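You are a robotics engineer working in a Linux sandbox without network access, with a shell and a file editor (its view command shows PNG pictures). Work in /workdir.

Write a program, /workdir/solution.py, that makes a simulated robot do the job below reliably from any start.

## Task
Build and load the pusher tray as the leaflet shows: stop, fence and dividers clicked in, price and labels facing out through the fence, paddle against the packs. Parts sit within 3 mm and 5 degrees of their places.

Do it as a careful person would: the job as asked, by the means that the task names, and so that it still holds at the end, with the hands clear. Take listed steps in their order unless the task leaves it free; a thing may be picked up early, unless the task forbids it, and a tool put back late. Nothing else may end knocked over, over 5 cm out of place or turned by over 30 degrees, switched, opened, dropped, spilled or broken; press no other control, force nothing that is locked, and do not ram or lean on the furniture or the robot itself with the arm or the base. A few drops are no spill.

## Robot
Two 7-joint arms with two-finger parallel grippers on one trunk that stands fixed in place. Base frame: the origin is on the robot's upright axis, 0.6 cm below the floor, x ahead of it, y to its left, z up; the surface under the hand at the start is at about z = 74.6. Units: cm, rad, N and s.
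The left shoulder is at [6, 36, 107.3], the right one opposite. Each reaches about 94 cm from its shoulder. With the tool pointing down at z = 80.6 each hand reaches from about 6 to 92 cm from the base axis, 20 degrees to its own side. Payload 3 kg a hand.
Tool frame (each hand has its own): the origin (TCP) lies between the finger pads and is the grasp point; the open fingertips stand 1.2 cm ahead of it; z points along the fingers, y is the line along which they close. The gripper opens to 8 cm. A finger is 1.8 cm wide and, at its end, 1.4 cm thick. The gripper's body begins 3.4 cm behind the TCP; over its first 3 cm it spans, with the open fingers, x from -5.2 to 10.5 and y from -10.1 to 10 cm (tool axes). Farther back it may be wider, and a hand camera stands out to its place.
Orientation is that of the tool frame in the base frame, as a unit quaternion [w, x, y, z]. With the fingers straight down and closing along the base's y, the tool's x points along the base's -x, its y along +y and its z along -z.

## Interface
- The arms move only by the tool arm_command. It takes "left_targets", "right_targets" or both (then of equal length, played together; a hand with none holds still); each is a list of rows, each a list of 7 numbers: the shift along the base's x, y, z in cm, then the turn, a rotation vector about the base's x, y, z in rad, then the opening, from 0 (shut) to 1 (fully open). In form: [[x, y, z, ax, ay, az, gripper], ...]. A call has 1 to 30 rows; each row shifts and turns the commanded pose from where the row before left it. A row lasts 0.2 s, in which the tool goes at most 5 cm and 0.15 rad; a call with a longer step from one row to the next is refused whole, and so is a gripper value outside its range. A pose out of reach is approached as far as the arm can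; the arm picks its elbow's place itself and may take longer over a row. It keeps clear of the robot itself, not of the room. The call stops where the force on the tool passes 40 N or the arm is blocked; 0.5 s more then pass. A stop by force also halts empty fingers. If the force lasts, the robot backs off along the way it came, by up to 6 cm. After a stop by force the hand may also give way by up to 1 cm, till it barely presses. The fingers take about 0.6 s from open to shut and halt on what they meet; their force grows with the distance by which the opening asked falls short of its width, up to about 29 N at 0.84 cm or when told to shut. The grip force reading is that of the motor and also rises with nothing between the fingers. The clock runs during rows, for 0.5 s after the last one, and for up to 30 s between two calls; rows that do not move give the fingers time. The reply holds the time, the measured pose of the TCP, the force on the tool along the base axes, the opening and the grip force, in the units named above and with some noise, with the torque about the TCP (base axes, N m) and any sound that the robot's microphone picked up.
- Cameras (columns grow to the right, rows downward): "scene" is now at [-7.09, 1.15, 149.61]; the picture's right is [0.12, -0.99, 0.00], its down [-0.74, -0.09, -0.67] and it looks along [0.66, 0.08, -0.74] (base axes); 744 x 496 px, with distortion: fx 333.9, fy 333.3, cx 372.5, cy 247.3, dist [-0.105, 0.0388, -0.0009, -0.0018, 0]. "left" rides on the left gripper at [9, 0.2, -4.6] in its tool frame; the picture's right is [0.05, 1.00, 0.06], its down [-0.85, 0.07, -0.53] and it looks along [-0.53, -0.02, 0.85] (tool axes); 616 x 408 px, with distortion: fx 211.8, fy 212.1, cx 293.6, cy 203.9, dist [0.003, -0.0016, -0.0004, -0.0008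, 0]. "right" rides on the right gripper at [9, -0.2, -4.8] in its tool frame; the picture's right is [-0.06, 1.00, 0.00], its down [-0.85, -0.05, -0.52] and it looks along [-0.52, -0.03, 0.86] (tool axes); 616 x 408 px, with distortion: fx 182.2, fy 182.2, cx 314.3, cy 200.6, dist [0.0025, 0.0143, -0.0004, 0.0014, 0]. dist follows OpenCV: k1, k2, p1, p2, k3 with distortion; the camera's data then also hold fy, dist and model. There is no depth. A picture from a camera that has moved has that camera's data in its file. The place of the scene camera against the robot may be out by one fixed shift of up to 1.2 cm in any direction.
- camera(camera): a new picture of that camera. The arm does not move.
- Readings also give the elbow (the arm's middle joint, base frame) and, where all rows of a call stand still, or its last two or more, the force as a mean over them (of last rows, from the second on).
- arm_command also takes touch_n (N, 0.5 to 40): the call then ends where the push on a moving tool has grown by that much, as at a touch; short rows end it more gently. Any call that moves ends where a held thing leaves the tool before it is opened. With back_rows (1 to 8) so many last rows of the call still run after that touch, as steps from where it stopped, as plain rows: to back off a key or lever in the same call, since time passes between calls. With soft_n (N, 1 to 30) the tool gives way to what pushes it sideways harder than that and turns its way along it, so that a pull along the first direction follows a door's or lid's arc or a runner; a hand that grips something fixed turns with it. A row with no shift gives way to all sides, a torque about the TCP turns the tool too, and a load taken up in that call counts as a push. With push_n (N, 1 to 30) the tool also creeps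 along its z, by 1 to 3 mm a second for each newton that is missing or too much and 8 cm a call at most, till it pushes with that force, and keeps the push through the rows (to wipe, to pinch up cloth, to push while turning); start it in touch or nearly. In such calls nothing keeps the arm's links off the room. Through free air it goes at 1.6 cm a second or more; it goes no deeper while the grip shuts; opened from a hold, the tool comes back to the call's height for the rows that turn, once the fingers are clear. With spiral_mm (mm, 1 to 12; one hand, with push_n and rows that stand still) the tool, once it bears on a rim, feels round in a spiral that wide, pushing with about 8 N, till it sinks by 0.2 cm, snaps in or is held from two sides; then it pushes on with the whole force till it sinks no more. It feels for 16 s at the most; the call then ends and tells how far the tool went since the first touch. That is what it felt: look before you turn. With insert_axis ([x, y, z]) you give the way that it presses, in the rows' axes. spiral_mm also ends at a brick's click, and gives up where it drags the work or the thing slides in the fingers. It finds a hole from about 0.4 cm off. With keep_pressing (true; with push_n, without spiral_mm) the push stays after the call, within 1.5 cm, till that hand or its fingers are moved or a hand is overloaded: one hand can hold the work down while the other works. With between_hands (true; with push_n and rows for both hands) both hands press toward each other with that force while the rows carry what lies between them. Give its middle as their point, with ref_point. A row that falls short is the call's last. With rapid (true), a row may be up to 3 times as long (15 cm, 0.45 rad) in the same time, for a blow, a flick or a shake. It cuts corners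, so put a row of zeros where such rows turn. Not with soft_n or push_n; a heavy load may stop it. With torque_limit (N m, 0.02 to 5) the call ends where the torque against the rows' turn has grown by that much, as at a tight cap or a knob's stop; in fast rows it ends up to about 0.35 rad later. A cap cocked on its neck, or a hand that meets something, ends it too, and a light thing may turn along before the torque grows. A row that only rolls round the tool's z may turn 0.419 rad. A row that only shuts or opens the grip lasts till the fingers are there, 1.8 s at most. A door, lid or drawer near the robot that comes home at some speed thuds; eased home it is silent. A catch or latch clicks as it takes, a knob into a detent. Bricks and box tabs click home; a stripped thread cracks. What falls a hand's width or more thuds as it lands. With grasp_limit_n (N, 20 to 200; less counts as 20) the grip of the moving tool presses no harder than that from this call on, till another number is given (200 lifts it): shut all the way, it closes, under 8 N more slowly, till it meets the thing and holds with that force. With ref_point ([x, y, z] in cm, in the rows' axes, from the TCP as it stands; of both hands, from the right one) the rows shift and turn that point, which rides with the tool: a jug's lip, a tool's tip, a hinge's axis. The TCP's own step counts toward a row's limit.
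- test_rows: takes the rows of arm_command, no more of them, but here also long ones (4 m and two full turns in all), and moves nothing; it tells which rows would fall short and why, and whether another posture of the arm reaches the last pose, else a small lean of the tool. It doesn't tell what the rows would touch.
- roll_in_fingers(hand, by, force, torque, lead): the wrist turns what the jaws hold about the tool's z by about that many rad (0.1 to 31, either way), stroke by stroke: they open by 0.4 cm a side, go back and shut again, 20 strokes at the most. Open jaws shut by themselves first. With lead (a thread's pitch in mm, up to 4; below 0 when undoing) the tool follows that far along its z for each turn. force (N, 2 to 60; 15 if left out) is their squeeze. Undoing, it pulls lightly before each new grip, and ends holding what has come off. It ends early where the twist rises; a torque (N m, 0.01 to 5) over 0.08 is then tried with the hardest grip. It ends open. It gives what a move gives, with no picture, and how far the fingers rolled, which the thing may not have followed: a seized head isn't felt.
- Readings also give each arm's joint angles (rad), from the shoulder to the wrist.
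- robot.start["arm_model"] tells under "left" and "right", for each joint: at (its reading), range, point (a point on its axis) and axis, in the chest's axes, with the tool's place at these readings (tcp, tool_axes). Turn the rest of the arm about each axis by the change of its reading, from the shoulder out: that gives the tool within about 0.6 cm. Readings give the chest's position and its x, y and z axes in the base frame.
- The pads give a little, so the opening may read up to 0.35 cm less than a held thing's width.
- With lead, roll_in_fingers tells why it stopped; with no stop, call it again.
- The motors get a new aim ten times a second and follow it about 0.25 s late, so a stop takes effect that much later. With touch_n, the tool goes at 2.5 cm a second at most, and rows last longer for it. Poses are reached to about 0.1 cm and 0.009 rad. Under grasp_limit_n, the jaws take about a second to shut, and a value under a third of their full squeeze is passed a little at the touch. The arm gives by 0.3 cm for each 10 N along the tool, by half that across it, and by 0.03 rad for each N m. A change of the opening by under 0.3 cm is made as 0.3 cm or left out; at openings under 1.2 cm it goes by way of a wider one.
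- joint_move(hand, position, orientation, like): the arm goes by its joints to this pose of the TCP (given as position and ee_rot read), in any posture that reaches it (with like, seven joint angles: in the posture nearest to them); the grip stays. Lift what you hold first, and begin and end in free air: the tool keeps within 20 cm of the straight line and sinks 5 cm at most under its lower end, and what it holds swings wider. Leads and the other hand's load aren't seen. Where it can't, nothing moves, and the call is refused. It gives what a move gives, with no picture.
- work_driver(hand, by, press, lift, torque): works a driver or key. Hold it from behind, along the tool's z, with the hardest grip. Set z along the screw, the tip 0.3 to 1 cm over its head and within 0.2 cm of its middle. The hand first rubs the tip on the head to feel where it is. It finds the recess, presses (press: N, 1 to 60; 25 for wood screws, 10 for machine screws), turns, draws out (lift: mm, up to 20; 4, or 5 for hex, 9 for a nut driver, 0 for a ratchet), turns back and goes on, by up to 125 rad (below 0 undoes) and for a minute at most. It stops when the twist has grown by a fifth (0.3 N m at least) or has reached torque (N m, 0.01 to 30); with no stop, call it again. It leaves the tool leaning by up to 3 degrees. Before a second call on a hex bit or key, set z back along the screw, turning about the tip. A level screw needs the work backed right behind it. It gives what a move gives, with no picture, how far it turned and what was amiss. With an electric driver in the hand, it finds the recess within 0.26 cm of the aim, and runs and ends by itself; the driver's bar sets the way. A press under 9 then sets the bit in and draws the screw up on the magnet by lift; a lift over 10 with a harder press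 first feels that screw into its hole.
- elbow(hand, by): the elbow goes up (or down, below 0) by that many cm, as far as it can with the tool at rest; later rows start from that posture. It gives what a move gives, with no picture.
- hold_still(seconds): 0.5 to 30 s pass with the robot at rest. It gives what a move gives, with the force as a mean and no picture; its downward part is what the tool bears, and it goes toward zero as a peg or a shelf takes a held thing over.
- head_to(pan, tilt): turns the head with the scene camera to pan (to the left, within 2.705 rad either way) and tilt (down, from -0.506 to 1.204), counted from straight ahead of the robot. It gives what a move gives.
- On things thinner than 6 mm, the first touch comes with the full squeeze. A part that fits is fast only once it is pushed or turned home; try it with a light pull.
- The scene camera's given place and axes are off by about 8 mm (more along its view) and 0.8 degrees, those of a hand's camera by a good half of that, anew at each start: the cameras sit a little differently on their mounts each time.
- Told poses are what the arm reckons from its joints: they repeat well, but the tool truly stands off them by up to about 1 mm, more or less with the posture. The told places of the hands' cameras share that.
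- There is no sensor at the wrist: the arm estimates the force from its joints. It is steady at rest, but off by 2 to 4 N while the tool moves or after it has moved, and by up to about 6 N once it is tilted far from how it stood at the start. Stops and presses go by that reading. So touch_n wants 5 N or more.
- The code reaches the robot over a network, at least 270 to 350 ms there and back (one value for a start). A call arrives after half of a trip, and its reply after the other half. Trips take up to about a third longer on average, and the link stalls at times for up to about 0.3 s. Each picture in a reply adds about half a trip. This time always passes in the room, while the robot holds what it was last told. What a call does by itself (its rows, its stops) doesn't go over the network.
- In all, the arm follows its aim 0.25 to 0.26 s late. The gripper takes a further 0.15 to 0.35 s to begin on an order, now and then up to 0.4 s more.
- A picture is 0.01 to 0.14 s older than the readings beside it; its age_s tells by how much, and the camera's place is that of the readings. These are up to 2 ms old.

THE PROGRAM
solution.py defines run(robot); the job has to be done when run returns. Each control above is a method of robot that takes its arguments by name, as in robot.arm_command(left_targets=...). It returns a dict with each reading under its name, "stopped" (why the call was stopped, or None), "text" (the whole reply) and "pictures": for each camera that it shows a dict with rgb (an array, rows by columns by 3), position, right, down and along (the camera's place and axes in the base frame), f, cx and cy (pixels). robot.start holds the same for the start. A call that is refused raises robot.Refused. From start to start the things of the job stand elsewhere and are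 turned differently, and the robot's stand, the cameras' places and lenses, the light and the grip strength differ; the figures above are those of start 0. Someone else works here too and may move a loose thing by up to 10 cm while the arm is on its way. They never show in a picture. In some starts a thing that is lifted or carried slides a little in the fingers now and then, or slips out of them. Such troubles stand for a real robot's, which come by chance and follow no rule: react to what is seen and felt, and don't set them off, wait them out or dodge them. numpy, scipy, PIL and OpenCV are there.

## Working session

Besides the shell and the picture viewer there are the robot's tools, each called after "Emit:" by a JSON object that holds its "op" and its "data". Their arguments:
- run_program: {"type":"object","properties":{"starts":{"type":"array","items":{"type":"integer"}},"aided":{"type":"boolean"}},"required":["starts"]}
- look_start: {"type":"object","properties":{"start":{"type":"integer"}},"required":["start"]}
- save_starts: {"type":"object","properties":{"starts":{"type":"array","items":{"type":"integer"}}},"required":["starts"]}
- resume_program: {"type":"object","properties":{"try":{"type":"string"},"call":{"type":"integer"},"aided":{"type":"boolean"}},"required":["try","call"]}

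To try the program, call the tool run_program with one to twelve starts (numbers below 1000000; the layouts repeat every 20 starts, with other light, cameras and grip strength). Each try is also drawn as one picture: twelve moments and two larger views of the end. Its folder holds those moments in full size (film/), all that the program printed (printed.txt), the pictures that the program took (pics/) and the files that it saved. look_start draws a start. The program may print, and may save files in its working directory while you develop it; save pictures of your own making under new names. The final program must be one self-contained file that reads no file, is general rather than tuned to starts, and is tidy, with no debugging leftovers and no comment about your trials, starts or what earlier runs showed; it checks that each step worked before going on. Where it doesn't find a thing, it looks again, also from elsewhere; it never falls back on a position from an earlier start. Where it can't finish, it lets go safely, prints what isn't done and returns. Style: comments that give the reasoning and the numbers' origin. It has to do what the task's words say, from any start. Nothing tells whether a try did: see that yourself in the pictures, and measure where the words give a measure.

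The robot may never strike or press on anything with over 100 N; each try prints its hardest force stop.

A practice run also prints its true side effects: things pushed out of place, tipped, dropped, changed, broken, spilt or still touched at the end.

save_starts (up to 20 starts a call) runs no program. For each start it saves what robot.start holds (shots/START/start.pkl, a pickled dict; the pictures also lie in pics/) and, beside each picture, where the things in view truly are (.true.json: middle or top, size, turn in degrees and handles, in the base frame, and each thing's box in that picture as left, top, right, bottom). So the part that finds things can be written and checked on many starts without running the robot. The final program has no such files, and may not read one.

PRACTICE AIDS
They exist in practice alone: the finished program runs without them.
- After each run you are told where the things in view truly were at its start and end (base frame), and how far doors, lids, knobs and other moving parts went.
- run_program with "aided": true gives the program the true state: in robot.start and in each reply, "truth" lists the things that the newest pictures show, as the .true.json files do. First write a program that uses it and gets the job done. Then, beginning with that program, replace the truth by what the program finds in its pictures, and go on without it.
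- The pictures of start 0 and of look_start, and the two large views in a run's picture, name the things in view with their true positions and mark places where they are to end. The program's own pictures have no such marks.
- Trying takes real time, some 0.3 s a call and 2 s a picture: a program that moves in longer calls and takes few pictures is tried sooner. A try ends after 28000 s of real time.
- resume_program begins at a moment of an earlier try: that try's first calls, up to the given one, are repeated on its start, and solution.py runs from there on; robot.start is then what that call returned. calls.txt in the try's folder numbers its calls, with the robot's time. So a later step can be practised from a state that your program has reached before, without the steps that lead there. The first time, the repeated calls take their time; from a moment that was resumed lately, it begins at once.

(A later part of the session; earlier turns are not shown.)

```bash
cd /workdir && ls && wc -l src/*.py dev/*.py && cat dev/build.sh dev/wrap.py dev/rec.py dev/truth.py
```

```text
__pycache__
all_truth.txt
dev
pics
runs
shots
solution.py
src
start0
tmp
   149 src/a_geom.py
   175 src/b_parts.py
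   408 src/c_vision.py
   232 src/d_arm.py
   182 src/e_room.py
   193 src/f_plan.py
   332 src/g_eyes.py
   254 src/h_hands.py
   224 src/i_job.py
    52 dev/base.py
    13 dev/c.py
    15 dev/e1.py
    53 dev/e2.py
    52 dev/e3.py
    52 dev/e4.py
    39 dev/e5.py
    25 dev/e6.py
     4 dev/ed.py
    27 dev/exp1.py
   105 dev/lib.py
    20 dev/m1.py
    47 dev/m2.py
    29 dev/m3.py
    22 dev/m4.py
    17 dev/mont.py
    14 dev/near.py
    20 dev/rec.py
    14 dev/show.py
    14 dev/truth.py
    94 dev/vis0.py
    40 dev/wrap.py
  2917 total
#!/bin/sh
cd /workdir; for f in src/*.py dev/truth.py dev/rec.py dev/wrap.py $@; do cat $f; echo; echo; done > solution.py; python -m py_compile solution.py
# ---- dev wrapper: log, compare with the truth where given (never used for control)
_run=run; _J={}
_init=Job.__init__
def _i(self,robot): _J['job']=self; _init(self,robot)
Job.__init__=_i
_print=print
def print(*a):
    t=' '.join(map(str,a)); _J['f'].write('%4d !!! %s\n'%(_calls(),t)); _J['f'].flush(); _J['last']=t[:90]
def _calls(): return sum(1 for l in _J['r'].log if l[0] not in('test_rows','start'))
def _true():
    tr=_J['r'].truth
    if not tr: return []
    for a in tr:
        if a['name']=='pusher track': _J['tr']=a
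    return true_things([a for a in tr if a['name']!='pusher track']+[_J['tr']])[0] if 'tr' in _J else []
def _err(th):
    c=[t for t in _true() if t.kind is th.kind]
    if not c: return ''
    t=min(c,key=lambda t:np.linalg.norm(t.middle-th.middle))
    return ' err(%.2f %.2f %.2f|%.0f t%d)'%(*(th.middle-t.middle),th.off(t.pose)[1]/DEG,t.raw['tilt'])
def note(what,thing,seen,*v):
    t=[l[2]['time'] for l in _J['r'].log[-6:] if 'time' in l[2]]
    s='%4d %5.0f %-8s %-13s'%(_calls(),t[-1] if t else 0,what,thing.kind.name if thing else '')
    if seen: s+=' sup %.2f'%seen.support+(' mer %.2f'%seen.merit if what=='search' else ' moved %.2f %.1f'%(seen.off(thing.pose)[0],seen.off(thing.pose)[1]/DEG))+_err(seen)
    _J['f'].write(s+' '+' '.join('%.2f'%x for x in v)+'\n'); _J['f'].flush()
    job=_J['job']; _J['states'].append((len(_J['r'].log),_calls(),what,job.room.things.index(thing) if thing in job.room.things else None,_state(job),seen.pose if seen else None))
def _state(job):
    R=job.room; ix=lambda t:R.things.index(t) if t in R.things else None
    return dict(things=[(t.kind.name,t.scale,t.pose,ix(t.base)) for t in R.things],table=R.table,footing=R.footing,unseen=R.unseen,cams={n:c.error for n,c in job.eyes.cameras.items()},
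        arms=[(ix(a.load),a.hold,a.gripped,a.aim,a.opening) for a in R.arms],seats={ix(t):s for t,s in job.seats.items()})
_att=Job.attempt
def _a(self,step,*a): note('STEP '+step.__name__,None,None,time.process_time()); _save(); return _att(self,step,*a)
Job.attempt=_a
def _save(): _J['r'].save(); pickle.dump(_J['states'],open('states.pkl','wb'))
def run(robot):
    _J.update(r=Recorder(robot),f=open('notes.txt','w'),states=[])
    try: _run(_J['r'])
    except Exception: print('CRASH',traceback.format_exc()[-900:].replace('\n','|'))
    _print(_J['last'])
    note('END',None,None,time.process_time()); _save()
import pickle, json, time, traceback
LIMIT=1500
class Recorder:
    """dev only: logs every call and reply (pictures without pixels)"""
    def __init__(s,robot):
        s.r=robot; s.start=robot.start; s.Refused=robot.Refused; s.log=[('start',{},s.thin(robot.start))]; s.n=0; s.truth=robot.start.get('truth')
    def thin(s,r):
        r=dict(r); r['pictures']={k:{a:b for a,b in v.items() if a!='rgb'} for k,v in r.get('pictures',{}).items()}; return r
    def __getattr__(s,name):
        f=getattr(s.r,name)
        def g(**kw):
            s.n+=1
            try: r=f(**kw)
            except s.Refused as e: s.log.append((name,kw,{'refused':str(e)})); raise
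            s.log.append((name,kw,s.thin(r)))
            if r.get('time',0)>LIMIT: raise KeyError('dev time limit')
            if r.get('truth'): s.truth=r['truth']
            return r
        return g
    def save(s): pickle.dump(s.log,open('log.pkl','wb'))
NAMES={'pusher track':TRACK,'pusher paddle':PADDLE,'coil spring':SPRING,'sprout price card':CARD,'slim sprout pack':PACK,'rear stop':STOP,'clear fence':FENCE,'lane divider':DIVIDER,'spring holder':SPRING_HOLDER,'card holder':CARD_HOLDER,'leaflet':LEAFLET}
def true_things(tr):
    t=[a for a in tr if a['name']=='pusher track'][0]; s=t['size'][0]/30; z=float(np.mean([a['foot_top_z'][0] for a in tr if a['name'] in NAMES and a['name'] not in('coil spring','sprout price card')]))
    out=[]
    for a in tr:
        if a['name'] not in NAMES: continue
        k=NAMES[a['name']]; R=turn(a['yaw']*DEG*Z); sc=s
        if k is LEAFLET:
            sc=a['size'][0]/42.0; R=turn((a['yaw']+90)*DEG*Z)
        if k in(FENCE,STOP) and a['tilt']>45: R=R@turn(90*DEG*Y)
        if k is SPRING: R=turn(a['yaw']*DEG*Z)
        th=Thing(k,sc,R); th.pose=pose(np.array(a['centre'])-R[:3,:3]@th.body.middle,R[:3,:3]); th.raw=a
        out.append(th)
    return out,s,z
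```

```bash
cd /workdir && cat src/a_geom.py src/b_parts.py
```

```text
import collections
import copy
import itertools

import cv2
import numpy as np
from scipy.linalg import block_diag
from scipy.spatial import ConvexHull
from scipy.spatial.distance import cdist
from scipy.spatial.transform import Rotation

# ---------------------------------------------------------------------------------------------
# Geometry. Lengths are in cm, angles in rad; a pose is a 4 x 4 matrix.
# ---------------------------------------------------------------------------------------------

X, Y, Z = np.eye(3)
DEG = np.pi / 180


def unit(v):
    v = np.asarray(v, float)
    return v / np.maximum(np.linalg.norm(v, axis=-1, keepdims=True), 1e-12)


def pose(at=(0, 0, 0), axes=np.eye(3)):
    T = np.eye(4)
    T[:3, :3], T[:3, 3] = axes, at
    return T


def shift(x=0.0, y=0.0, z=0.0):
    return pose((x, y, z))


def up(height, T):
    return shift(z=height) @ T


def turn(vector):
    return pose(axes=cv2.Rodrigues(np.array(vector, float))[0])


def inverse(T):
    return pose(-T[:3, :3].T @ T[:3, 3], T[:3, :3].T)


def carry(T, points):
    return np.asarray(points, float) @ T[:3, :3].T + T[:3, 3]


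def step_between(A, B):
    """Shift and rotation vector, along the base's axes, that take pose A to pose B."""
    return np.r_[B[:3, 3] - A[:3, 3], Rotation.from_matrix(B[:3, :3] @ A[:3, :3].T).as_rotvec()]


def stepped(T, step):
    return pose(T[:3, 3] + step[:3], turn(step[3:6])[:3, :3] @ T[:3, :3])


def apart(A, B):
    """Distance and angle between two poses."""
    step = step_between(A, B)
    return np.linalg.norm(step[:3]), np.linalg.norm(step[3:])


def box(x, y, z):
    """Corners of a box; each argument is a (low, high) pair or a half width."""
    return np.array(list(itertools.product(*[(-a, a) if np.isscalar(a) else a for a in (x, y, z)])), float)


def lattice(x, y, z):
    """Points a quarter of a centimetre apart all through such a box."""
    corners = box(x, y, z)
    return box(*[np.linspace(low, high, 1 + int(4 * (high - low))) for low, high in zip(corners[0], corners[-1])])


class Solid:
    """The convex hull of some points."""

    def __init__(self, corners):
        self.corners = np.asarray(corners, float)
        self.low, self.high = self.corners.min(axis=0), self.corners.max(axis=0)
        hull = ConvexHull(self.corners)
        planes = np.unique(hull.equations.round(6) + 0.0, axis=0)
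        self.normals, self.offsets, self.volume = planes[:, :3], planes[:, 3], hull.volume

    def gap(self, points):
        """Distance of points from the solid, below zero inside; exact for a box, else never too long."""
        faces = (points @ self.normals.T + self.offsets).max(axis=-1)
        bounds = np.linalg.norm(points - np.clip(points, self.low, self.high), axis=-1)
        return np.where(bounds > 0, np.maximum(faces, bounds), faces)

    def edges(self):
        """Both ends of each sharp edge, and the normals of its two faces."""
        on = abs(self.corners @ self.normals.T + self.offsets) < 1e-3
        for i, j in itertools.combinations(range(len(self.normals)), 2):
            ends = self.corners[on[:, i] & on[:, j]]
            if len(ends) >= 2:
                order = np.argsort(ends @ np.cross(self.normals[i], self.normals[j]))
                yield ends[order[0]], ends[order[-1]], self.normals[i], self.normals[j]

    def hides(self, eye, points, grown):
        """Whether the line from the eye to each point passes through the solid, grown by so much."""
        a = self.normals @ eye + self.offsets - grown
        b = points @ self.normals.T + self.offsets - grown
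        cut = a / np.where(abs(a - b) < 1e-9, 1e-9, a - b)
        enter = np.where(a > 0, cut, 0).max(axis=1)
        leave = np.where(b > 0, cut, 1).min(axis=1)
        return (enter < leave) & ~((a > 0) & (b > 0)).any(axis=1)


class Shape:
    """A union of solids, with points strung along those of its edges that can show in a picture."""

    def __init__(self, hulls, spacing):
        self.set_solids(hulls)
        rows = []
        ring = (np.arange(24) + 0.37) * np.pi / 12
        for number, (a, b, n1, n2) in enumerate(e for s in self.solids for e in s.edges()):
            count = int(np.linalg.norm(b - a) / spacing)
            along = unit(b - a)
            around = 0.02 * (np.outer(np.cos(ring), n1) + np.outer(np.sin(ring), np.cross(along, n1)))
            points = a + np.outer((np.arange(count) + 0.5) / max(count, 1), b - a)
            # Where two solids meet flush, half or all of a small ring round the edge is inside
            # the union, and there is no edge to be seen.
            inside = (self.gap(points[:, None] + around) < 0).sum(axis=1)
            rows += [np.r_[p, along, n1, n2, number] for p in points[~np.isin(inside, (12, 24))]]
        rows = np.array(rows)
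        self.points, self.along = rows[:, 0:3], rows[:, 3:6]
        self.faces, self.edge = rows[:, 6:12].reshape(-1, 2, 3), rows[:, 12].astype(int)

    def set_solids(self, hulls):
        self.solids = [Solid(h) for h in hulls]
        self.corners = np.vstack([s.corners for s in self.solids])
        self.low, self.high = self.corners.min(axis=0), self.corners.max(axis=0)
        self.middle = (self.low + self.high) / 2
        self.radius = np.linalg.norm(self.corners - self.middle, axis=1).max()

    def scaled(self, scale):
        shape = copy.copy(self)
        shape.set_solids([s.corners * scale for s in self.solids])
        shape.points = self.points * scale
        return shape

    def gap(self, points):
        return np.min([s.gap(points) for s in self.solids], axis=0)

    def hides(self, eye, points, grown):
        return np.any([s.hides(eye, points, grown) for s in self.solids], axis=0)
# ---------------------------------------------------------------------------------------------
# The kit. Sizes are those of a kit whose track is 30 cm long; all of its parts grow and shrink
# together, so one scale, measured on the track, fits them to the kit on the table. Each part's
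# frame has z up as in the finished tray.
# ---------------------------------------------------------------------------------------------

ALL_ROUND = np.zeros(3)
ONE_WAY = [np.eye(4)]
TWO_WAYS = [np.eye(4), turn(np.pi * Z)]

# A patch, seen along the normal, has a higher tint (by about the contrast) than it would after the flip.
Mark = collections.namedtuple("Mark", "patch normal weights contrast flip")


class Kind:
    """A sort of thing.

    body: the solids that it fills. look: those whose edges show, if they differ.
    paint: how strongly it shows its colour, as (hull, shade, normal) in the order of drawing; a
    hull with a normal shows from that side only. plain: whether its whole outline is of that colour.
    blot: the radius over which its colour is averaged in a search.
    ways: the turns that leave it as good as before.
    pinches: where the fingers can take it, as (point, closing axis, width, cost).
    mark: what tells it from itself turned round, where its outline does not.
    """

    def __init__(self, name, colour, body, look=None, paint=None, plain=True, blot=1.3, ways=ONE_WAY,
                 pinches=(), mark=None, spacing=0.3):
        self.name, self.colour, self.plain, self.blot = name, colour, plain, blot
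        self.ways, self.pinches, self.mark = ways, pinches, mark
        self.paint = paint or [(np.array(hull), 1.0, ALL_ROUND) for hull in look or body]
        self.body = Shape(body, spacing)
        self.look = Shape(look, spacing) if look else self.body
        self.rests = list(self.ways_to_rest())

    def ways_to_rest(self):
        """Poses on a level top at z = 0: one for each face of the hull under the centre of mass."""
        solids = self.body.solids
        centre = np.average([s.corners.mean(axis=0) for s in solids], 0, [s.volume for s in solids])
        hull, found = Solid(self.body.corners), []
        for i in np.argsort(hull.normals[:, 2]):
            down, offset = hull.normals[i], hull.offsets[i]
            foot = centre - down * (down @ centre + offset)
            slope = np.linalg.norm(np.cross(hull.normals, down), axis=1)
            steady = (hull.normals @ foot + hull.offsets < 1e-4 - 0.15 * slope).all()
            if steady and not any(carry(way, down) @ old > 0.99 for way in self.ways for old in found):
                found.append(down)
                along = unit(np.cross(Y if abs(down[1]) < 0.7 else Z, -down))
                yield shift(z=-offset) @ pose(axes=[along, np.cross(-down, along), -down])


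def rail(z):
    """The rail's head, tapered at its rear end."""
    outline = [(-12.9, 1.1), (7.5, 1.1), (8.5, 0.7)]
    return np.array([(x, side * y, height) for x, y in outline for side in (-1, 1) for height in z])


def rounded(x, y, cut, z):
    """A box with its upright edges cut off."""
    return np.vstack([box(x, y - cut, z), box(x - cut, y, z)])


SLAB = box(14.98, 6.58, (0.2, 1.2))
TRACK = Kind("track", "dark",
             [box(15, 6.6, (0, 1.2)), box((-12.9, 6), 3.2, (1.2, 1.95)), rail((1.2, 1.95))],
             [SLAB, rail((1.65, 1.95))], [(SLAB, 1.0, ALL_ROUND), (rail((1.95,)), 0.1, Z)], blot=4.0)
PADDLE = Kind("paddle", "red",
              [box((-2.5, -2.1), 3.6, (1.0, 7.2)), box(2.5, 2, (0, 1.2)), box((-0.9, 2.5), 1.5, (1.2, 2.4))],
              pinches=[((-2.3, 0, 6.7), X, 0.4, 0), ((-2.3, 2.6, 5.5), X, 0.4, 1), ((-2.3, -2.6, 5.5), X, 0.4, 1),
                       ((1.5, 0, 2.75), Y, 3.0, 0.5), ((1.5, 0, 1.6), Y, 4.0, 1)])
SPRING = Kind("spring", "red", [box(1.3, 1, 1.3)],
              [[(1.3 * np.cos(a), y, 1.3 * np.sin(a)) for a in np.arange(20) * 18 * DEG for y in (-1, 1)]],
              paint=[(box(0.6, (y, y), 0.6), 0.6, y * Y) for y in (-1, 1)], plain=False,
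              ways=[way @ turn(k * 90 * DEG * Y) for way in TWO_WAYS for k in range(4)],
              pinches=[((0, 0, 1.35), Y, 2.0, 0), ((0, 0.7, 0), X, 2.6, 1), ((0, -0.7, 0), X, 2.6, 1)], spacing=0.2)
# Round the card's slot the fence has two walls, and looks twice as blue.
FENCE = Kind("fence", "clear", [box(0.6, 4, (0, 4.4))], ways=TWO_WAYS,
             paint=[(box(0.6, 4, (0, 4.4)), 0.4, ALL_ROUND), (box(0.15, 3.1, (1.4, 4.4)), 0.8, ALL_ROUND)],
             pinches=[((0, y, 3.2), X, 1.2, 0.1 * abs(y)) for y in (-1.5, 0, 1.5)]
             + [((x, y, 2.2), Z, 4.4, 0.02 * abs(y)) for x in (-1.1, 1.1) for y in (-3, -1.5, 0, 1.5, 3)],
             mark=Mark(lattice(0, 2.6, (3.35, 4.05)), X, (-1, 0, 1), 0.04, shift(z=4.4) @ turn(np.pi * Y)))
STOP = Kind("stop", "yellow", [box(0.8, 4, (0, 1.4)), box(0.8, 1.6, (1.4, 3.4))],
            [box(0.76, 3.96, (0.04, 1.36)), box(0.76, 1.56, (1.36, 3.36))], ways=TWO_WAYS,
            pinches=[((x, 0, 3.1), Y, 3.2, 0) for x in (-0.9, 0, 0.9)] + [((0, 0, 2.8), X, 1.6, 0)])
# The side with the price has a green band along its top; the back is blank.
CARD = Kind("price card", "green", [box(3, 0.1, (0, 5.4))], plain=False,
            paint=[(box(2.9, (-0.1, -0.1), (3.9, 5.3)), 0.6, -Y)], pinches=[((0, 0, 4.7), Y, 0.2, 0)])
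DIVIDER = Kind("divider", "green",
               [box(11.5, 0.6, (0, 0.8)), box(8.6, 0.3, (4.5, 5.4)),
                np.vstack([box(11, 0.2, (0.8, 1)), box(10, 0.2, (1, 4.6)), box(9.2, 0.2, (1, 5.3))])],
               ways=TWO_WAYS, spacing=0.4, pinches=[((x, 0, 5.1), Y, 0.6, 0.2 * abs(x)) for x in (-6, -3, 0, 3, 6)]
               + [((x, y, 2.7), Z, 5.4, 0.1 * abs(x)) for x in (-7.5, -5, 5, 7.5) for y in (-1.1, 1.1)])
# A pack is a tub of leaves with a flange. Its label hangs from a white flap on the lid.
TUB = rounded(3.5, 1.65, 0.5, (0, 9.4))
FLAP, LABEL = box((-3.65, 2.9), (-2.4, 0.15), (9.45, 9.5)), box((-3.65, 2.9), (-2.35, -2.3), (1.4, 9.45))
PACK = Kind("pack", "leaves", [box(4.25, 2.3, (0, 9.5))], [TUB, FLAP, LABEL], plain=False,
            paint=[(TUB, 0.7, ALL_ROUND), (TUB[TUB[:, 2] > 0], 0.6, Z), (LABEL, 0.15, -Y),
                   (box((-2.8, 2.1), (-2.35, -2.35), (5.6, 7.7)), 0.8, -Y), (FLAP, 0.0, Z)],
            pinches=[((0, 0, 9.2), Y, 4.6, 0)] + [((x, 0, z), Y, 4.6, 3) for x in (-3.1, 3.1) for z in (0.9, 8.6)],
            mark=Mark(lattice(2.4, (-1.6, -0.6), (9.5, 9.5)), Z, (0, 0, 1), 0.45, turn(np.pi * Z)))
SPRING_HOLDER = Kind("spring holder", "blue", [box(6, 2.2, (0, 1.6))], ways=TWO_WAYS)
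CARD_HOLDER = Kind("card holder", "blue", [box(4.5, 2, (0, 1.6))], ways=TWO_WAYS,
                   pinches=[((x, 0, 1.7), Y, 4.0, 0) for x in (-4, -3, 3, 4)])
# The leaflet leans back by 30 degrees from the middle of its lower edge. Its nine drawings are
# given as (y, z, half width, half height, darkness).
LEANING = turn(30 * DEG * Y)
PAGE = carry(LEANING, box((0, 0.2), 20.6, (0.1, 31.2)))
DRAWINGS = [(12.7, 22.7, 4.5, 1.7, 1.0), (0.5, 22.7, 3.9, 1.6, 0.5), (-13.5, 21, 4.9, 1.6, 0.45),
            (13, 13, 3.9, 1.6, 0.45), (-1.9, 12.7, 3.5, 1.6, 0.45), (-12.7, 13.8, 3.2, 2.4, 0.7),
            (13.8, 4.8, 2.5, 1.9, 0.8), (-0.3, 5.1, 4.9, 2.5, 1.0), (-14, 4.9, 6.1, 2.5, 0.9)]
LEAFLET = Kind("leaflet", "print", [np.vstack([PAGE * 1.03 - 0.5 * X, box((0, 19.5), 21.4, (0, 0.3))])], [PAGE],
               [(PAGE, 0.0, -X)] + [(carry(LEANING, box(0, width, height) + (0, y, z)), shade, -X)
                                    for y, z, width, height, shade in DRAWINGS],
               plain=False, blot=7.0, spacing=1.0)


SPRING_IN_HOLDER, CARD_IN_HOLDER = shift(z=2.0), shift(z=0.4)

# Where the leaflet puts each part, in the track's frame: x runs from the fence to the rear.
FACING_OUT = turn(-90 * DEG * Z)
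SLAB_TOP, SOCKET_FLOOR, LANE_FLOOR = 1.2, 0.6, 1.95
PADDLE_ENTRY = shift(11.7, 0, SLAB_TOP)     # 0.7 behind the rail's end
PADDLE_SEAT = shift(3.47, 0, SLAB_TOP)
SPRING_IN_PADDLE = shift(0.85, 0, 2.5)
FENCE_SEAT, STOP_SEAT = shift(-13.8, 0, SOCKET_FLOOR), shift(11.8, 0, SOCKET_FLOOR)
CARD_SEAT = FENCE_SEAT @ shift(z=1.4) @ FACING_OUT
DIVIDER_SEATS = [shift(-1.2, y, SOCKET_FLOOR) for y in (5.4, -5.4)]
FRONT_PACK_SEAT = shift(-10.85, 0, LANE_FLOOR) @ FACING_OUT
PACK_AT_PADDLE = shift(-4.75, 0, LANE_FLOOR - SLAB_TOP) @ FACING_OUT    # 0.05 into its face, so that they touch
# How far the spring goes into the paddle, the card into the fence, and a pack past the paddle's top.
CUP_DEPTH, SLOT_DEPTH, LANE_DEPTH = 1.2, 3.0, 6.5


class Thing:
    """One thing on the table, in a hand or in the tray."""

    def __init__(self, kind, scale, at):
        self.kind, self.pose = kind, at
        self.base = None        # the thing that it sits in, if it is not on the bare table
        self.resize(scale)

    def resize(self, scale):
        self.scale = scale
        self.body, self.look = self.kind.body.scaled(scale), self.kind.look.scaled(scale)

    def moved(self, at):
        other = copy.copy(self)
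        other.pose = at
        return other

    def sized(self, T):
        """A pose given for the nominal kit, for this kit."""
        return pose(T[:3, 3] * self.scale, T[:3, :3])

    def resting(self, rest, spot, angle):
        """Its pose in one of its ways to rest, turned by that angle, with its middle over the spot."""
        rest = self.sized(rest)
        return pose(spot) @ turn(angle * Z) @ pose(carry(rest, self.body.middle) * [-1, -1, 0]) @ rest

    @property
    def middle(self):
        return carry(self.pose, self.body.middle)

    @property
    def carrier(self):
        """The thing on the table in which this one sits, or else itself."""
        return self.base.carrier if self.base else self

    def gap(self, points):
        return self.body.gap(carry(inverse(self.pose), points))

    def off(self, place):
        """How far the thing's middle is from where it would be at that place, and by what angle."""
        angle = min(apart(self.pose, place @ way)[1] for way in self.kind.ways)
        return np.linalg.norm(self.middle - carry(place, self.body.middle)), angle
```

```bash
cd /workdir && cat src/i_job.py
```

```text
# ---------------------------------------------------------------------------------------------
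# The job, in the leaflet's order
# ---------------------------------------------------------------------------------------------

TRIES = 10
NEAR_ENOUGH = 0.3, 5 * DEG      # as the task has it
PADDLE_WITHIN = 0.15            # the rear pack goes by the paddle, and the middle one needs its room
LET_GO = 1.9                    # fingers reach 1.5 cm down a pack, and stay 0.4 above its neighbours


class Job:
    def __init__(self, robot):
        self.robot = robot
        self.room = Room([Arm(robot, name, self.listen) for name in ("left", "right")], 74.2)
        self.eyes = Eyes(robot, self.room)
        self.hands = Hands(self.room, self.eyes)
        self.clicked = False    # whether the part last put in has been heard to click
        self.seats = {}         # each part in the tray, with its seat in its base
        self.homes = {}         # each holder that was moved, with where it stood
        self.surveys = 0

    def listen(self, reply):
        self.clicked |= any(sound in str(reply.get("heard")) for sound in ("snap", "click"))
        for arm in self.room.arms:
            arm.read(reply)
            if arm.holding():
                self.room.move(arm.load, arm.pose @ arm.hold)

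    def steps(self):
        return [("find the parts", self.survey),
                ("slide the paddle on", self.fit_paddle),
                ("put the spring in", self.fit_spring),
                ("leave the paddle in its place", self.fit_paddle),
                ("click the fence in", self.click_in, FENCE, FENCE_SEAT),
                ("click the stop in", self.click_in, STOP, STOP_SEAT),
                ("put the price card in", self.fit_card),
                ("leave the card's holder where it was", self.put_holder_back),
                ("click the first divider in", self.click_in, DIVIDER, DIVIDER_SEATS[0]),
                ("click the second divider in", self.click_in, DIVIDER, DIVIDER_SEATS[1]),
                ("load the front pack", self.load_outer_pack, TRACK, FRONT_PACK_SEAT, 1),
                ("load the rear pack", self.load_outer_pack, PADDLE, PACK_AT_PADDLE, -1),
                ("load the middle pack", self.load_middle_pack)]

    def attempt(self, step, *arguments):
        """Do a step, starting over from what is then seen whenever it goes wrong. Tells whether it is done."""
        for _ in range(TRIES):
            try:
                self.eyes.find_lost()
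                step(*arguments)
                return True
            except (Trouble, self.robot.Refused) as trouble:
                print(f"Trouble: {trouble}")
                self.hands.back_off()
        return False

    def finish(self):
        """Leave whatever is still held on the table, and take the hands away."""
        for arm in self.room.arms:
            if arm.load:
                self.hands.set_aside(arm.load)
        for arm in self.room.arms:
            self.room.park(arm)

    def survey(self):
        room, eyes = self.room, self.eyes
        for arm in room.arms:       # first above the leaflet's height, wherever it may stand
            arm.go(pose((min(arm.aim[0, 3], 52), arm.aim[1, 3], 112), arm.aim[:3, :3]))
            room.park(arm)
        eyes.find_track_and_leaflet()
        self.surveys += 1
        views = eyes.calibrate(self.surveys - 1)
        page = carry(room.things[1].pose, room.things[1].look.points)
        eyes.find_leaflet([room.things[1].middle], sorted(views, key=lambda view: -view.sees(page).mean())[:7])
        eyes.find_parts(views)
        note("survey", None, None)  # DEV

    def next_part(self, kind):
        """The part of that kind to go on with: one that has been begun, else the nearest to the track."""
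        parts = [part for part in self.room.of_kind(kind) if part not in self.seats]
        return min(parts, key=lambda part: (not self.room.holder(part), self.room.track.gap(part.middle)))

    def lies_in(self, part, base, seat):
        return not self.room.holder(part) and np.less(part.off(base.pose @ seat), NEAR_ENOUGH).all()

    def bring_over(self, part, base, seat, depth):
        """Hold the part above its seat. Gives the arm, and the place, as the part is turned to go there."""
        move = self.hands.fetch(part, lambda: ([base.pose @ seat @ way for way in part.kind.ways], 0))
        seat = min((seat @ way for way in part.kind.ways), key=lambda T: apart(base.pose @ T, move.place)[1])
        self.hands.hold_over(move.arm, base, seat, depth)
        return move.arm, base.pose @ seat

    def put_in(self, part, base, seat, depth, across):
        """Set the part into a seat of that depth, unless it is there already."""
        if not self.lies_in(part, base, seat):
            arm, place = self.bring_over(part, base, seat, depth)
            self.clicked = False
            self.hands.lower_into(arm, place, depth, across)
            self.hands.release(arm, place, base)
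        part.base = base

    def check(self, part, base, seat):
        """Make sure that the part is in its seat; before it counts as amiss, it is looked at from more sides."""
        room, eyes = self.room, self.eyes
        part.base = base
        views = [eyes.picture(arm) for arm in room.arms if not arm.parked()]
        for sights in ([], [(part.middle, bearing, 55, 22) for bearing in (-50, 10, 70)]):
            views += eyes.sweep(eyes.nearer_arm(part.middle), sights) if sights else []
            seen = eyes.confirm(part, views)
            note("check", part, None, seen, *part.off(base.pose @ seat))  # DEV
            if seen and self.lies_in(part, base, seat):
                self.seats[part] = seat
                return
        if not seen:
            room.lost.append(part)
        raise Trouble(f"the {part.kind.name} is not in its seat")

    def fit_paddle(self):
        """Set the paddle down behind the rail and slide it on, bearing lightly on the track."""
        room, hands, track, paddle = self.room, self.hands, self.room.track, self.room.of_kind(PADDLE)[0]
        entry, seat = paddle.sized(PADDLE_ENTRY), paddle.sized(PADDLE_SEAT)
        if paddle in self.seats and paddle.off(track.pose @ seat)[0] < PADDLE_WITHIN:
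            return
        along = (inverse(track.pose) @ paddle.pose)[0, 3]
        if along < entry[0, 3] and self.lies_in(paddle, track, shift(along, 0, seat[2, 3])):
            arm = hands.fetch(paddle, lambda: ([track.pose @ seat], 0), lift=0).arm     # it is on the rail
        else:
            arm, place = self.bring_over(paddle, track, entry, 0)
            hands.lower_into(arm, place, 0, X)
            arm.go(up(-0.1, arm.aim))
            along = entry[0, 3]
        start = arm.aim
        room.make_way(arm, [start, track.pose @ seat @ inverse(arm.hold)])
        # The track is so light that a paddle butting against the rail would push it along unfelt.
        stations = [(x, step) for x, step in ((entry[0, 3] - 2.5, 0.2), (seat[0, 3] + 0.5, 0.4)) if x < along]
        for x, step in stations + [(seat[0, 3], 0.1)]:
            before, ahead = track.pose, x - (inverse(track.pose) @ paddle.pose)[0, 3]
            stuck = arm.feel(pose(ahead * before[:3, 0]) @ arm.aim, step, force=10)
            arm.check_load()
            views = [self.eyes.picture(a) for a in room.arms if not a.parked()]
            self.eyes.confirm(track, views)
            self.eyes.measure_load(arm, views, with_track=True)
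            note("slide", paddle, None, stuck, *step_between(before, track.pose)[:2], (inverse(track.pose) @ paddle.pose)[0, 3] - x)  # DEV
            if stuck or apart(before, track.pose)[0] > 0.4 + 0.25 * abs(ahead):
                arm.go(start, pace=0.1)
                hands.release(arm, paddle.pose)
                raise Trouble("the paddle does not slide along the rail")
        hands.release(arm, track.pose @ seat, track)
        self.check(paddle, track, seat)

    def fit_spring(self):
        spring, paddle = self.next_part(SPRING), self.room.of_kind(PADDLE)[0]
        seat = spring.sized(SPRING_IN_PADDLE)
        self.put_in(spring, paddle, seat, CUP_DEPTH, Y)
        self.check(spring, paddle, seat)

    def click_in(self, kind, seat):
        """Set a part into its socket, let go and press it home: in the middle, and if need be toward the ends."""
        part = self.next_part(kind)
        along, across = (X, Y) if kind is DIVIDER else (Y, X)
        self.put_in(part, self.room.track, part.sized(seat), SLAB_TOP - SOCKET_FLOOR, across)
        top = part.body.corners[part.body.corners[:, 2] > part.body.high[2] - 0.01]
        for share in (0, 0.6, -0.6):
            if not self.clicked:
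                self.hands.press(part, top.mean(axis=0) + share * (top @ along).max() * along, lambda: self.clicked)
        if not self.clicked:
            part.base = None
            self.room.lost.append(part)
            raise Trouble(f"the {kind.name} did not click")
        self.seats[part], self.clicked = part.sized(seat), False

    def fit_card(self):
        room, hands, card = self.room, self.hands, self.next_part(CARD)
        seat = card.sized(CARD_SEAT)
        if card.base and card.base.kind is CARD_HOLDER:
            under_way = room.holder(card.base)
            if not under_way and not self.eyes.read_card(card):
                room.lost.append(card)
                raise Trouble("the price card is not to be read")
            # A card can't be laid down for the other hand, but it can be taken there in its holder.
            if under_way or not within_one_reach(room, card, room.track.pose @ seat):
                self.homes.setdefault(card.base, card.base.pose)
                hands.set_down(hands.fetch(card.base, lambda: handing_places(room, card, room.track.pose @ seat)))
        self.put_in(card, room.track, seat, SLOT_DEPTH * card.scale, Y)
        self.check(card, room.track, seat)

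    def put_holder_back(self):
        for holder, home in self.homes.items():
            self.hands.set_down(self.hands.fetch(holder, lambda: ([home], 0)))

    def load_outer_pack(self, base_kind, seat, inward):
        """Lower a pack half a centimetre clear of the fence or the paddle, then move it up to them."""
        pack, base = self.next_part(PACK), self.room.of_kind(base_kind)[0]
        seat, depth = pack.sized(seat), LANE_DEPTH * pack.scale
        if not self.lies_in(pack, base, seat):
            arm, place = self.bring_over(pack, base, shift(0.5 * inward) @ seat, depth)
            self.hands.lower_into(arm, place, depth, Y)
            tool = base.pose @ seat @ inverse(arm.hold)
            tool[2, 3] = arm.pose[2, 3] + 0.08
            arm.go(up(0.15, arm.aim), tool, pace=0.04)
            arm.settle(tool)
            self.hands.release(arm, base.pose @ seat, self.room.track)
        self.check(pack, self.room.track, inverse(self.room.track.pose) @ base.pose @ seat)

    def load_middle_pack(self):
        """There is no room for fingers between the packs: this one slides down the last bit by itself."""
        pack, track = self.next_part(PACK), self.room.track
        seat = pack.sized(FRONT_PACK_SEAT)
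        seat[0, 3] = np.mean([T[0, 3] for part, T in self.seats.items() if part.kind is PACK])
        if not self.lies_in(pack, track, seat):
            depth = pack.body.high[2] - LET_GO
            arm, place = self.bring_over(pack, track, up(LET_GO, seat), depth)
            self.hands.lower_into(arm, place, depth, Y, beyond=0)
            self.hands.release(arm, track.pose @ seat, track)
        self.check(pack, track, seat)


def run(robot):
    job = Job(robot)
    steps = job.steps()
    while steps and job.attempt(*steps[0][1:]):
        steps.pop(0)
    job.room.lost.clear()
    job.attempt(job.finish)
    print("Not done: " + "; ".join(name for name, *_ in steps) if steps else "The tray is built and loaded.")
```

```bash
cd /workdir && cat src/h_hands.py
```

```text
# ---------------------------------------------------------------------------------------------
# Handling: taking, carrying, setting down and pressing
# ---------------------------------------------------------------------------------------------

GENTLE, FIRM = 20, 200      # limits of the grip's force: the least there is, and none
OVER = 2.5          # a load is looked at this far above the highest thing that it is to pass


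class Hands:
    def __init__(self, room, eyes):
        self.room, self.eyes = room, eyes

    def clear_above(self, tool, least=4):
        """The tool pose raised till the whole hand is above anything that may stand on the table."""
        centres, radii = hand_balls(tool, OPEN)
        return up(max(self.room.table + TALLEST + 0.5 - (centres[..., 2] - radii).min(), least), tool)

    def back_off(self):
        """After a mishap: note what has slipped out, and lift the hands off whatever they are near."""
        room = self.room
        for arm in room.arms:
            if arm.load and not arm.holding():
                room.lost.append(arm.load)
                arm.load = None
            if not arm.load and arm.width < OPEN - 0.5:
                arm.set_opening(min(arm.width + 1.5, OPEN))
            if arm.pose[2, 3] < room.table + 2 * TALLEST and room.passing_gaps(arm, [arm.pose], arm.joints)[0] < 1:
                arm.feel(up(3.5, arm.aim), step=0.4, force=12)

    def opening_for(self, tool, thing, width, spare):
        """The widest opening, up to so much more than the thing's width, that its neighbours allow."""
        openings = np.minimum(width + np.linspace(spare, SLACK, 5), OPEN)
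        gaps = self.room.gaps_to([t for t in self.room.things if t is not thing], *hand_balls([tool] * 5, openings))
        return openings[np.argmax(gaps >= min(0.4, gaps[-1] - 0.01))]

    def still_there(self, arm, thing):
        """Look whether the thing and its neighbours are as planned; find them again if they are not."""
        view, planned = self.eyes.picture(arm), thing.pose
        lost = [other for other in self.eyes.strayed(view) if other is not thing.carrier]
        # From some sides a thing's edges hardly show; then its colour has to do.
        if not self.eyes.confirm(thing, [view]) and agreement(thing, [view], self.room.besides(thing)) < 0.6:
            lost.append(thing)
        distance, angle = thing.off(planned)
        if not lost and distance < 1 and angle < 12 * DEG:
            return True
        self.room.lost += lost
        arm.go(self.clear_above(arm.aim), pace=0.5)
        self.eyes.find_lost()
        return False

    def grip(self, thing, move):
        """Shut the fingers on the thing. Tells whether it was still where the move was planned for."""
        room, arm, held = self.room, move.arm, self.room.holder(thing)
        # The hand comes in as steeply as its pads allow, from where the fingertips are 1 cm clear of the thing.
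        closing = move.grasp[:3, 1]
        back = unit(thing.pose[2, :3] - closing * (thing.pose[2, :3] @ closing))
        near = pose(back * max(((thing.body.corners - move.grasp[:3, 3]) @ back).max() + FINGERTIP + 1, 2)) @ move.grasp
        if not held:
            room.park(room.other(arm))
        arm.opening = OPEN
        room.bring(arm, self.clear_above(thing.pose @ near, 1.5), [thing.pose @ move.grasp])
        if not held and not self.still_there(arm, thing):
            return False
        touched = False
        if apart(arm.aim, thing.pose @ near)[0] > 2:
            touched = arm.feel(thing.pose @ near, step=0.5, force=8)
            if not touched and not self.still_there(arm, thing):
                return False
        tool = thing.pose @ move.grasp
        if not touched:
            arm.opening = self.opening_for(tool, thing, move.width, 2.4)
            arm.go(thing.pose @ near, pace=0.3)
            lying = thing.kind is DIVIDER and move.width > 1    # it is so low that the fingers need all the depth there is
            if arm.feel(arm.aim_for(up(-0.5 * lying, tool)), step=0.25):
                touched = arm.pose[2, 3] > tool[2, 3] + 0.35 + 0.3 * lying
                arm.go(up(0.1, arm.aim))
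        if not touched:
            if thing.kind is CARD:      # a thin thing would be met with the full squeeze
                arm.set_opening(1.2)
            arm.set_opening(0, grasp_limit_n=GENTLE if thing.kind is PACK else FIRM)
        note("grip", thing, None, touched, arm.width, move.width, *step_between(tool, arm.pose)[:3])  # DEV
        if touched or not max(move.width - 0.45, move.width / 3) < arm.width < move.width + 0.35:
            arm.shunned.append(tool)
            room.lost += [] if held else [thing]
            raise Trouble(f"the fingers missed the {thing.kind.name}")
        # The jaws have centred and squared the thing between them.
        arm.hold = pose((inverse(arm.pose) @ tool)[:3, 3] * [1, 0, 1]) @ move.hold
        arm.load, arm.gripped, thing.base = thing, arm.width, None
        return True

    def fetch(self, thing, goals, lift=3.5):
        """Get the thing into a hand that can take it to a goal; goals() gives them and their drawbacks."""
        room = self.room
        for _ in range(10):
            held = room.holder(thing)
            movable = [] if held or thing.kind is PACK else [pack for pack in room.of_kind(PACK) if not pack.base]
            move = plan(room, thing, *goals(), movable)
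            if not move:
                if not held and thing.kind is not CARD:
                    self.nudge(thing)
                raise Trouble(f"there is no way to take the {thing.kind.name} to its place as it lies")
            note("plan", thing, None, plan.cost[0], move.arm.side, move.final, len(move.blockers))  # DEV
            in_the_way = [arm.load for arm in room.arms if arm.load not in (None, thing)] + move.blockers
            if in_the_way:
                self.set_aside(in_the_way[0])
                continue
            if not held:
                if not self.grip(thing, move):
                    continue
                move.arm.go(up(lift, move.arm.aim), pace=0.2)
                move.arm.check_load()
            if move.final:
                return move
            (self.hand_over if move.taker else self.set_down)(move)
        raise Trouble(f"could not get hold of the {thing.kind.name}")

    def set_aside(self, thing):
        def goals():
            places = self.room.resting_places(thing)
            return places, [self.room.crowding(thing, T) + 2 * DETOUR * (1 - T[2, 2]) for T in places]     # best upright

        self.set_down(self.fetch(thing, goals))

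    def tool_for(self, arm, place, short=0.2):
        """The tool pose that puts the load at that place, or little short of it, however it now sits in the fingers."""
        grasp = Grasps([(inverse(arm.hold), arm.width - SLACK / 2, 0)])
        if np.isinf(grasp_costs(self.room, arm.load, grasp, [up(short, place)])[0, self.room.arms.index(arm), 0]):
            raise Trouble(f"the {arm.load.kind.name} has slid too far in the fingers")
        return place @ inverse(arm.hold)

    def set_down(self, move):
        room, arm, thing = self.room, move.arm, move.arm.load
        tool = move.place @ inverse(arm.hold)
        room.bring(arm, up(OVER, tool), [tool])
        self.eyes.measure_load(arm, self.eyes.views_of_load(arm), with_track=False)
        tool = self.tool_for(arm, move.place, short=1.5)
        room.make_way(arm, [tool])
        arm.go(up(OVER - 0.5, tool), pace=0.3)
        if not arm.feel(up(0.5, tool), step=0.3):
            arm.feel(arm.aim_for(up(-1.5, tool)))
        note("down", thing, None, arm.pose[2, 3] - tool[2, 3])  # DEV
        if arm.pose[2, 3] > tool[2, 3] + 1.5:
            arm.shunned.append(tool)
            raise Trouble(f"something lies where the {thing.kind.name} was to be set down")
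        self.release(arm, move.place)

    def hand_over(self, move):
        arm, thing = move.arm, move.arm.load
        self.room.bring(arm, move.place @ inverse(arm.hold))
        if not self.eyes.measure_load(arm, self.eyes.views_of_load(arm), with_track=False):
            arm.shunned.append(arm.pose)
            raise Trouble(f"the {thing.kind.name} is not to be made out in the fingers")
        self.grip(thing, move.taker)
        arm.load = None
        arm.set_opening(OPEN)
        arm.go(arm.aim @ shift(z=-7), pace=0.3)

    def release(self, arm, place, base=None):
        """Let go of the load, which then lies at that place, and take the hand up."""
        arm.check_load()
        thing, arm.load = arm.load, None
        thing.base = base
        self.room.move(thing, place)
        arm.set_opening(self.opening_for(arm.pose, thing, arm.width, 1.6))
        arm.go(up(2, arm.aim), pace=0.15)
        self.room.make_way(arm, [self.clear_above(arm.aim)])
        arm.go(self.clear_above(arm.aim), pace=0.5)

    def hold_over(self, arm, base, seat, depth):
        """Bring the load above its seat in the base, and measure both with both hands' cameras."""
        room, eyes, watcher = self.room, self.eyes, self.room.other(arm)
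        for _ in range(3):
            tool = base.pose @ seat @ inverse(arm.hold)
            room.bring(arm, up(depth + OVER, tool), [up(depth, tool)])
            views = eyes.views_of_load(arm)
            if eyes.measure_load(arm, views, with_track=True):
                if base is not room.track:
                    eyes.confirm(base, views)
                return
            if eyes.confirm(room.track, views):
                watcher.shunned.append(watcher.pose)
            else:
                eyes.search(room.track, eyes.area(room.track.middle, 14, 14, 1), views)
        raise Trouble(f"the {arm.load.kind.name} is not to be made out in the fingers")

    def lower_into(self, arm, place, depth, across, beyond=0.5):
        """Lower the load, by feel, that deep between its guides to its place, or that far beyond.

        Where it lands on their rim, it is tried a little to either side along across, its own axis.
        """
        tool = self.tool_for(arm, place)
        self.room.make_way(arm, [up(depth, tool), up(depth / 2, tool), tool])
        arm.go(up(depth + OVER - 0.5, tool), pace=0.3)
        for aside in (0, 0.1, -0.1, 0.2, -0.2):
            goal = pose(aside * place[:3, :3] @ across) @ tool
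            arm.check_load()
            touched = arm.feel(arm.aim_for(up(depth + 0.5, goal)), step=0.4)
            if not touched:
                arm.settle(up(depth + 0.5, goal))
                touched = depth > 1.5 and (arm.feel(arm.aim_for(up(depth - 0.7, goal)))
                                           or arm.feel(arm.aim_for(up(0.5, goal)), step=0.35))
            if not touched:
                arm.feel(arm.aim_for(up(-beyond, goal)))
            arm.check_load()
            note("lower", arm.load, None, aside, *step_between(goal, arm.pose)[:3])  # DEV
            # Till it is pressed, a part stands up to 0.3 proud of its socket's floor; on the rim, 0.6.
            if arm.pose[2, 3] < goal[2, 3] + 0.42:
                return
            arm.go(up(max(goal[2, 3] + depth + 0.6 - arm.pose[2, 3], 0.5), arm.aim), pace=0.15)
        raise Trouble(f"the {arm.load.kind.name} does not go into its seat")

    def touch(self, thing, options):
        """Set the shut fingertips on the thing, by the best of the options (their poses, its path, drawback).

        Gives the arm, the path, and the height above the expected one at which they met something.
        """
        room, choices = self.room, []
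        for grasps, path, drawback in options:
            costs = grasp_costs(room, thing, grasps, path, slant=0.7).max(axis=0) + drawback
            costs += [[np.dot(apart(arm.pose, thing.pose @ T), (0.002, 0.1)) for T in grasps.tools] for arm in room.arms]
            arm, grasp = np.unravel_index(costs.argmin(), costs.shape)
            choices.append((costs.min(), room.arms[arm], thing.pose @ grasps.tools[grasp], path))
        cost, arm, tool, path = min(choices, key=lambda choice: choice[0], default=[np.inf] * 4)
        if np.isinf(cost):
            raise Trouble(f"no hand can get at the {thing.kind.name}")
        arm.opening = 0
        room.bring(arm, up(OVER, tool), [T @ inverse(thing.pose) @ tool for T in path])
        if not arm.feel(arm.aim_for(up(0.5, tool)), step=0.4):
            arm.feel(arm.aim_for(up(-0.8, tool)))
        note("touch", thing, None, cost, *step_between(tool, arm.pose)[:3])  # DEV
        return arm, path, arm.pose[2, 3] - tool[2, 3]

    def nudge(self, thing):
        """Tip up a thing that the fingers can't get round, or drag it into the open."""
        self.room.lost.append(thing)
        arm, path, _ = self.touch(thing, nudges(self.room, thing))
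        stopped = arm.go(*[T @ inverse(thing.pose) @ arm.aim for T in path], pace=0.35, push_n=8)
        note("nudged", thing, None, bool(stopped), *apart(path[0], path[-1]), *arm.force)  # DEV
        arm.aim = arm.pose
        arm.go(arm.aim @ shift(z=-3), pace=0.2)
        arm.go(self.clear_above(arm.aim), pace=0.5)

    def press(self, thing, point, clicked):
        """Press on a point of the thing's top, harder and harder till clicked()."""
        arm, _, height = self.touch(thing, [(presses_on(pose(point)), [thing.pose], 0)])
        tool = arm.aim
        if abs(height) < 0.45:
            # The arm gives about 1 cm for 28 N, so each step adds some 6 N; the robot stops at 40 N.
            for _ in range(7):
                if clicked() or arm.force[2] > 32 or arm.go(up(-0.22, arm.aim)):
                    break
        note("pressed", thing, None, clicked(), *arm.force, *step_between(tool, arm.pose)[:3])  # DEV
        arm.go(up(1, tool), pace=0.15)
        arm.go(self.clear_above(tool), pace=0.5)
```

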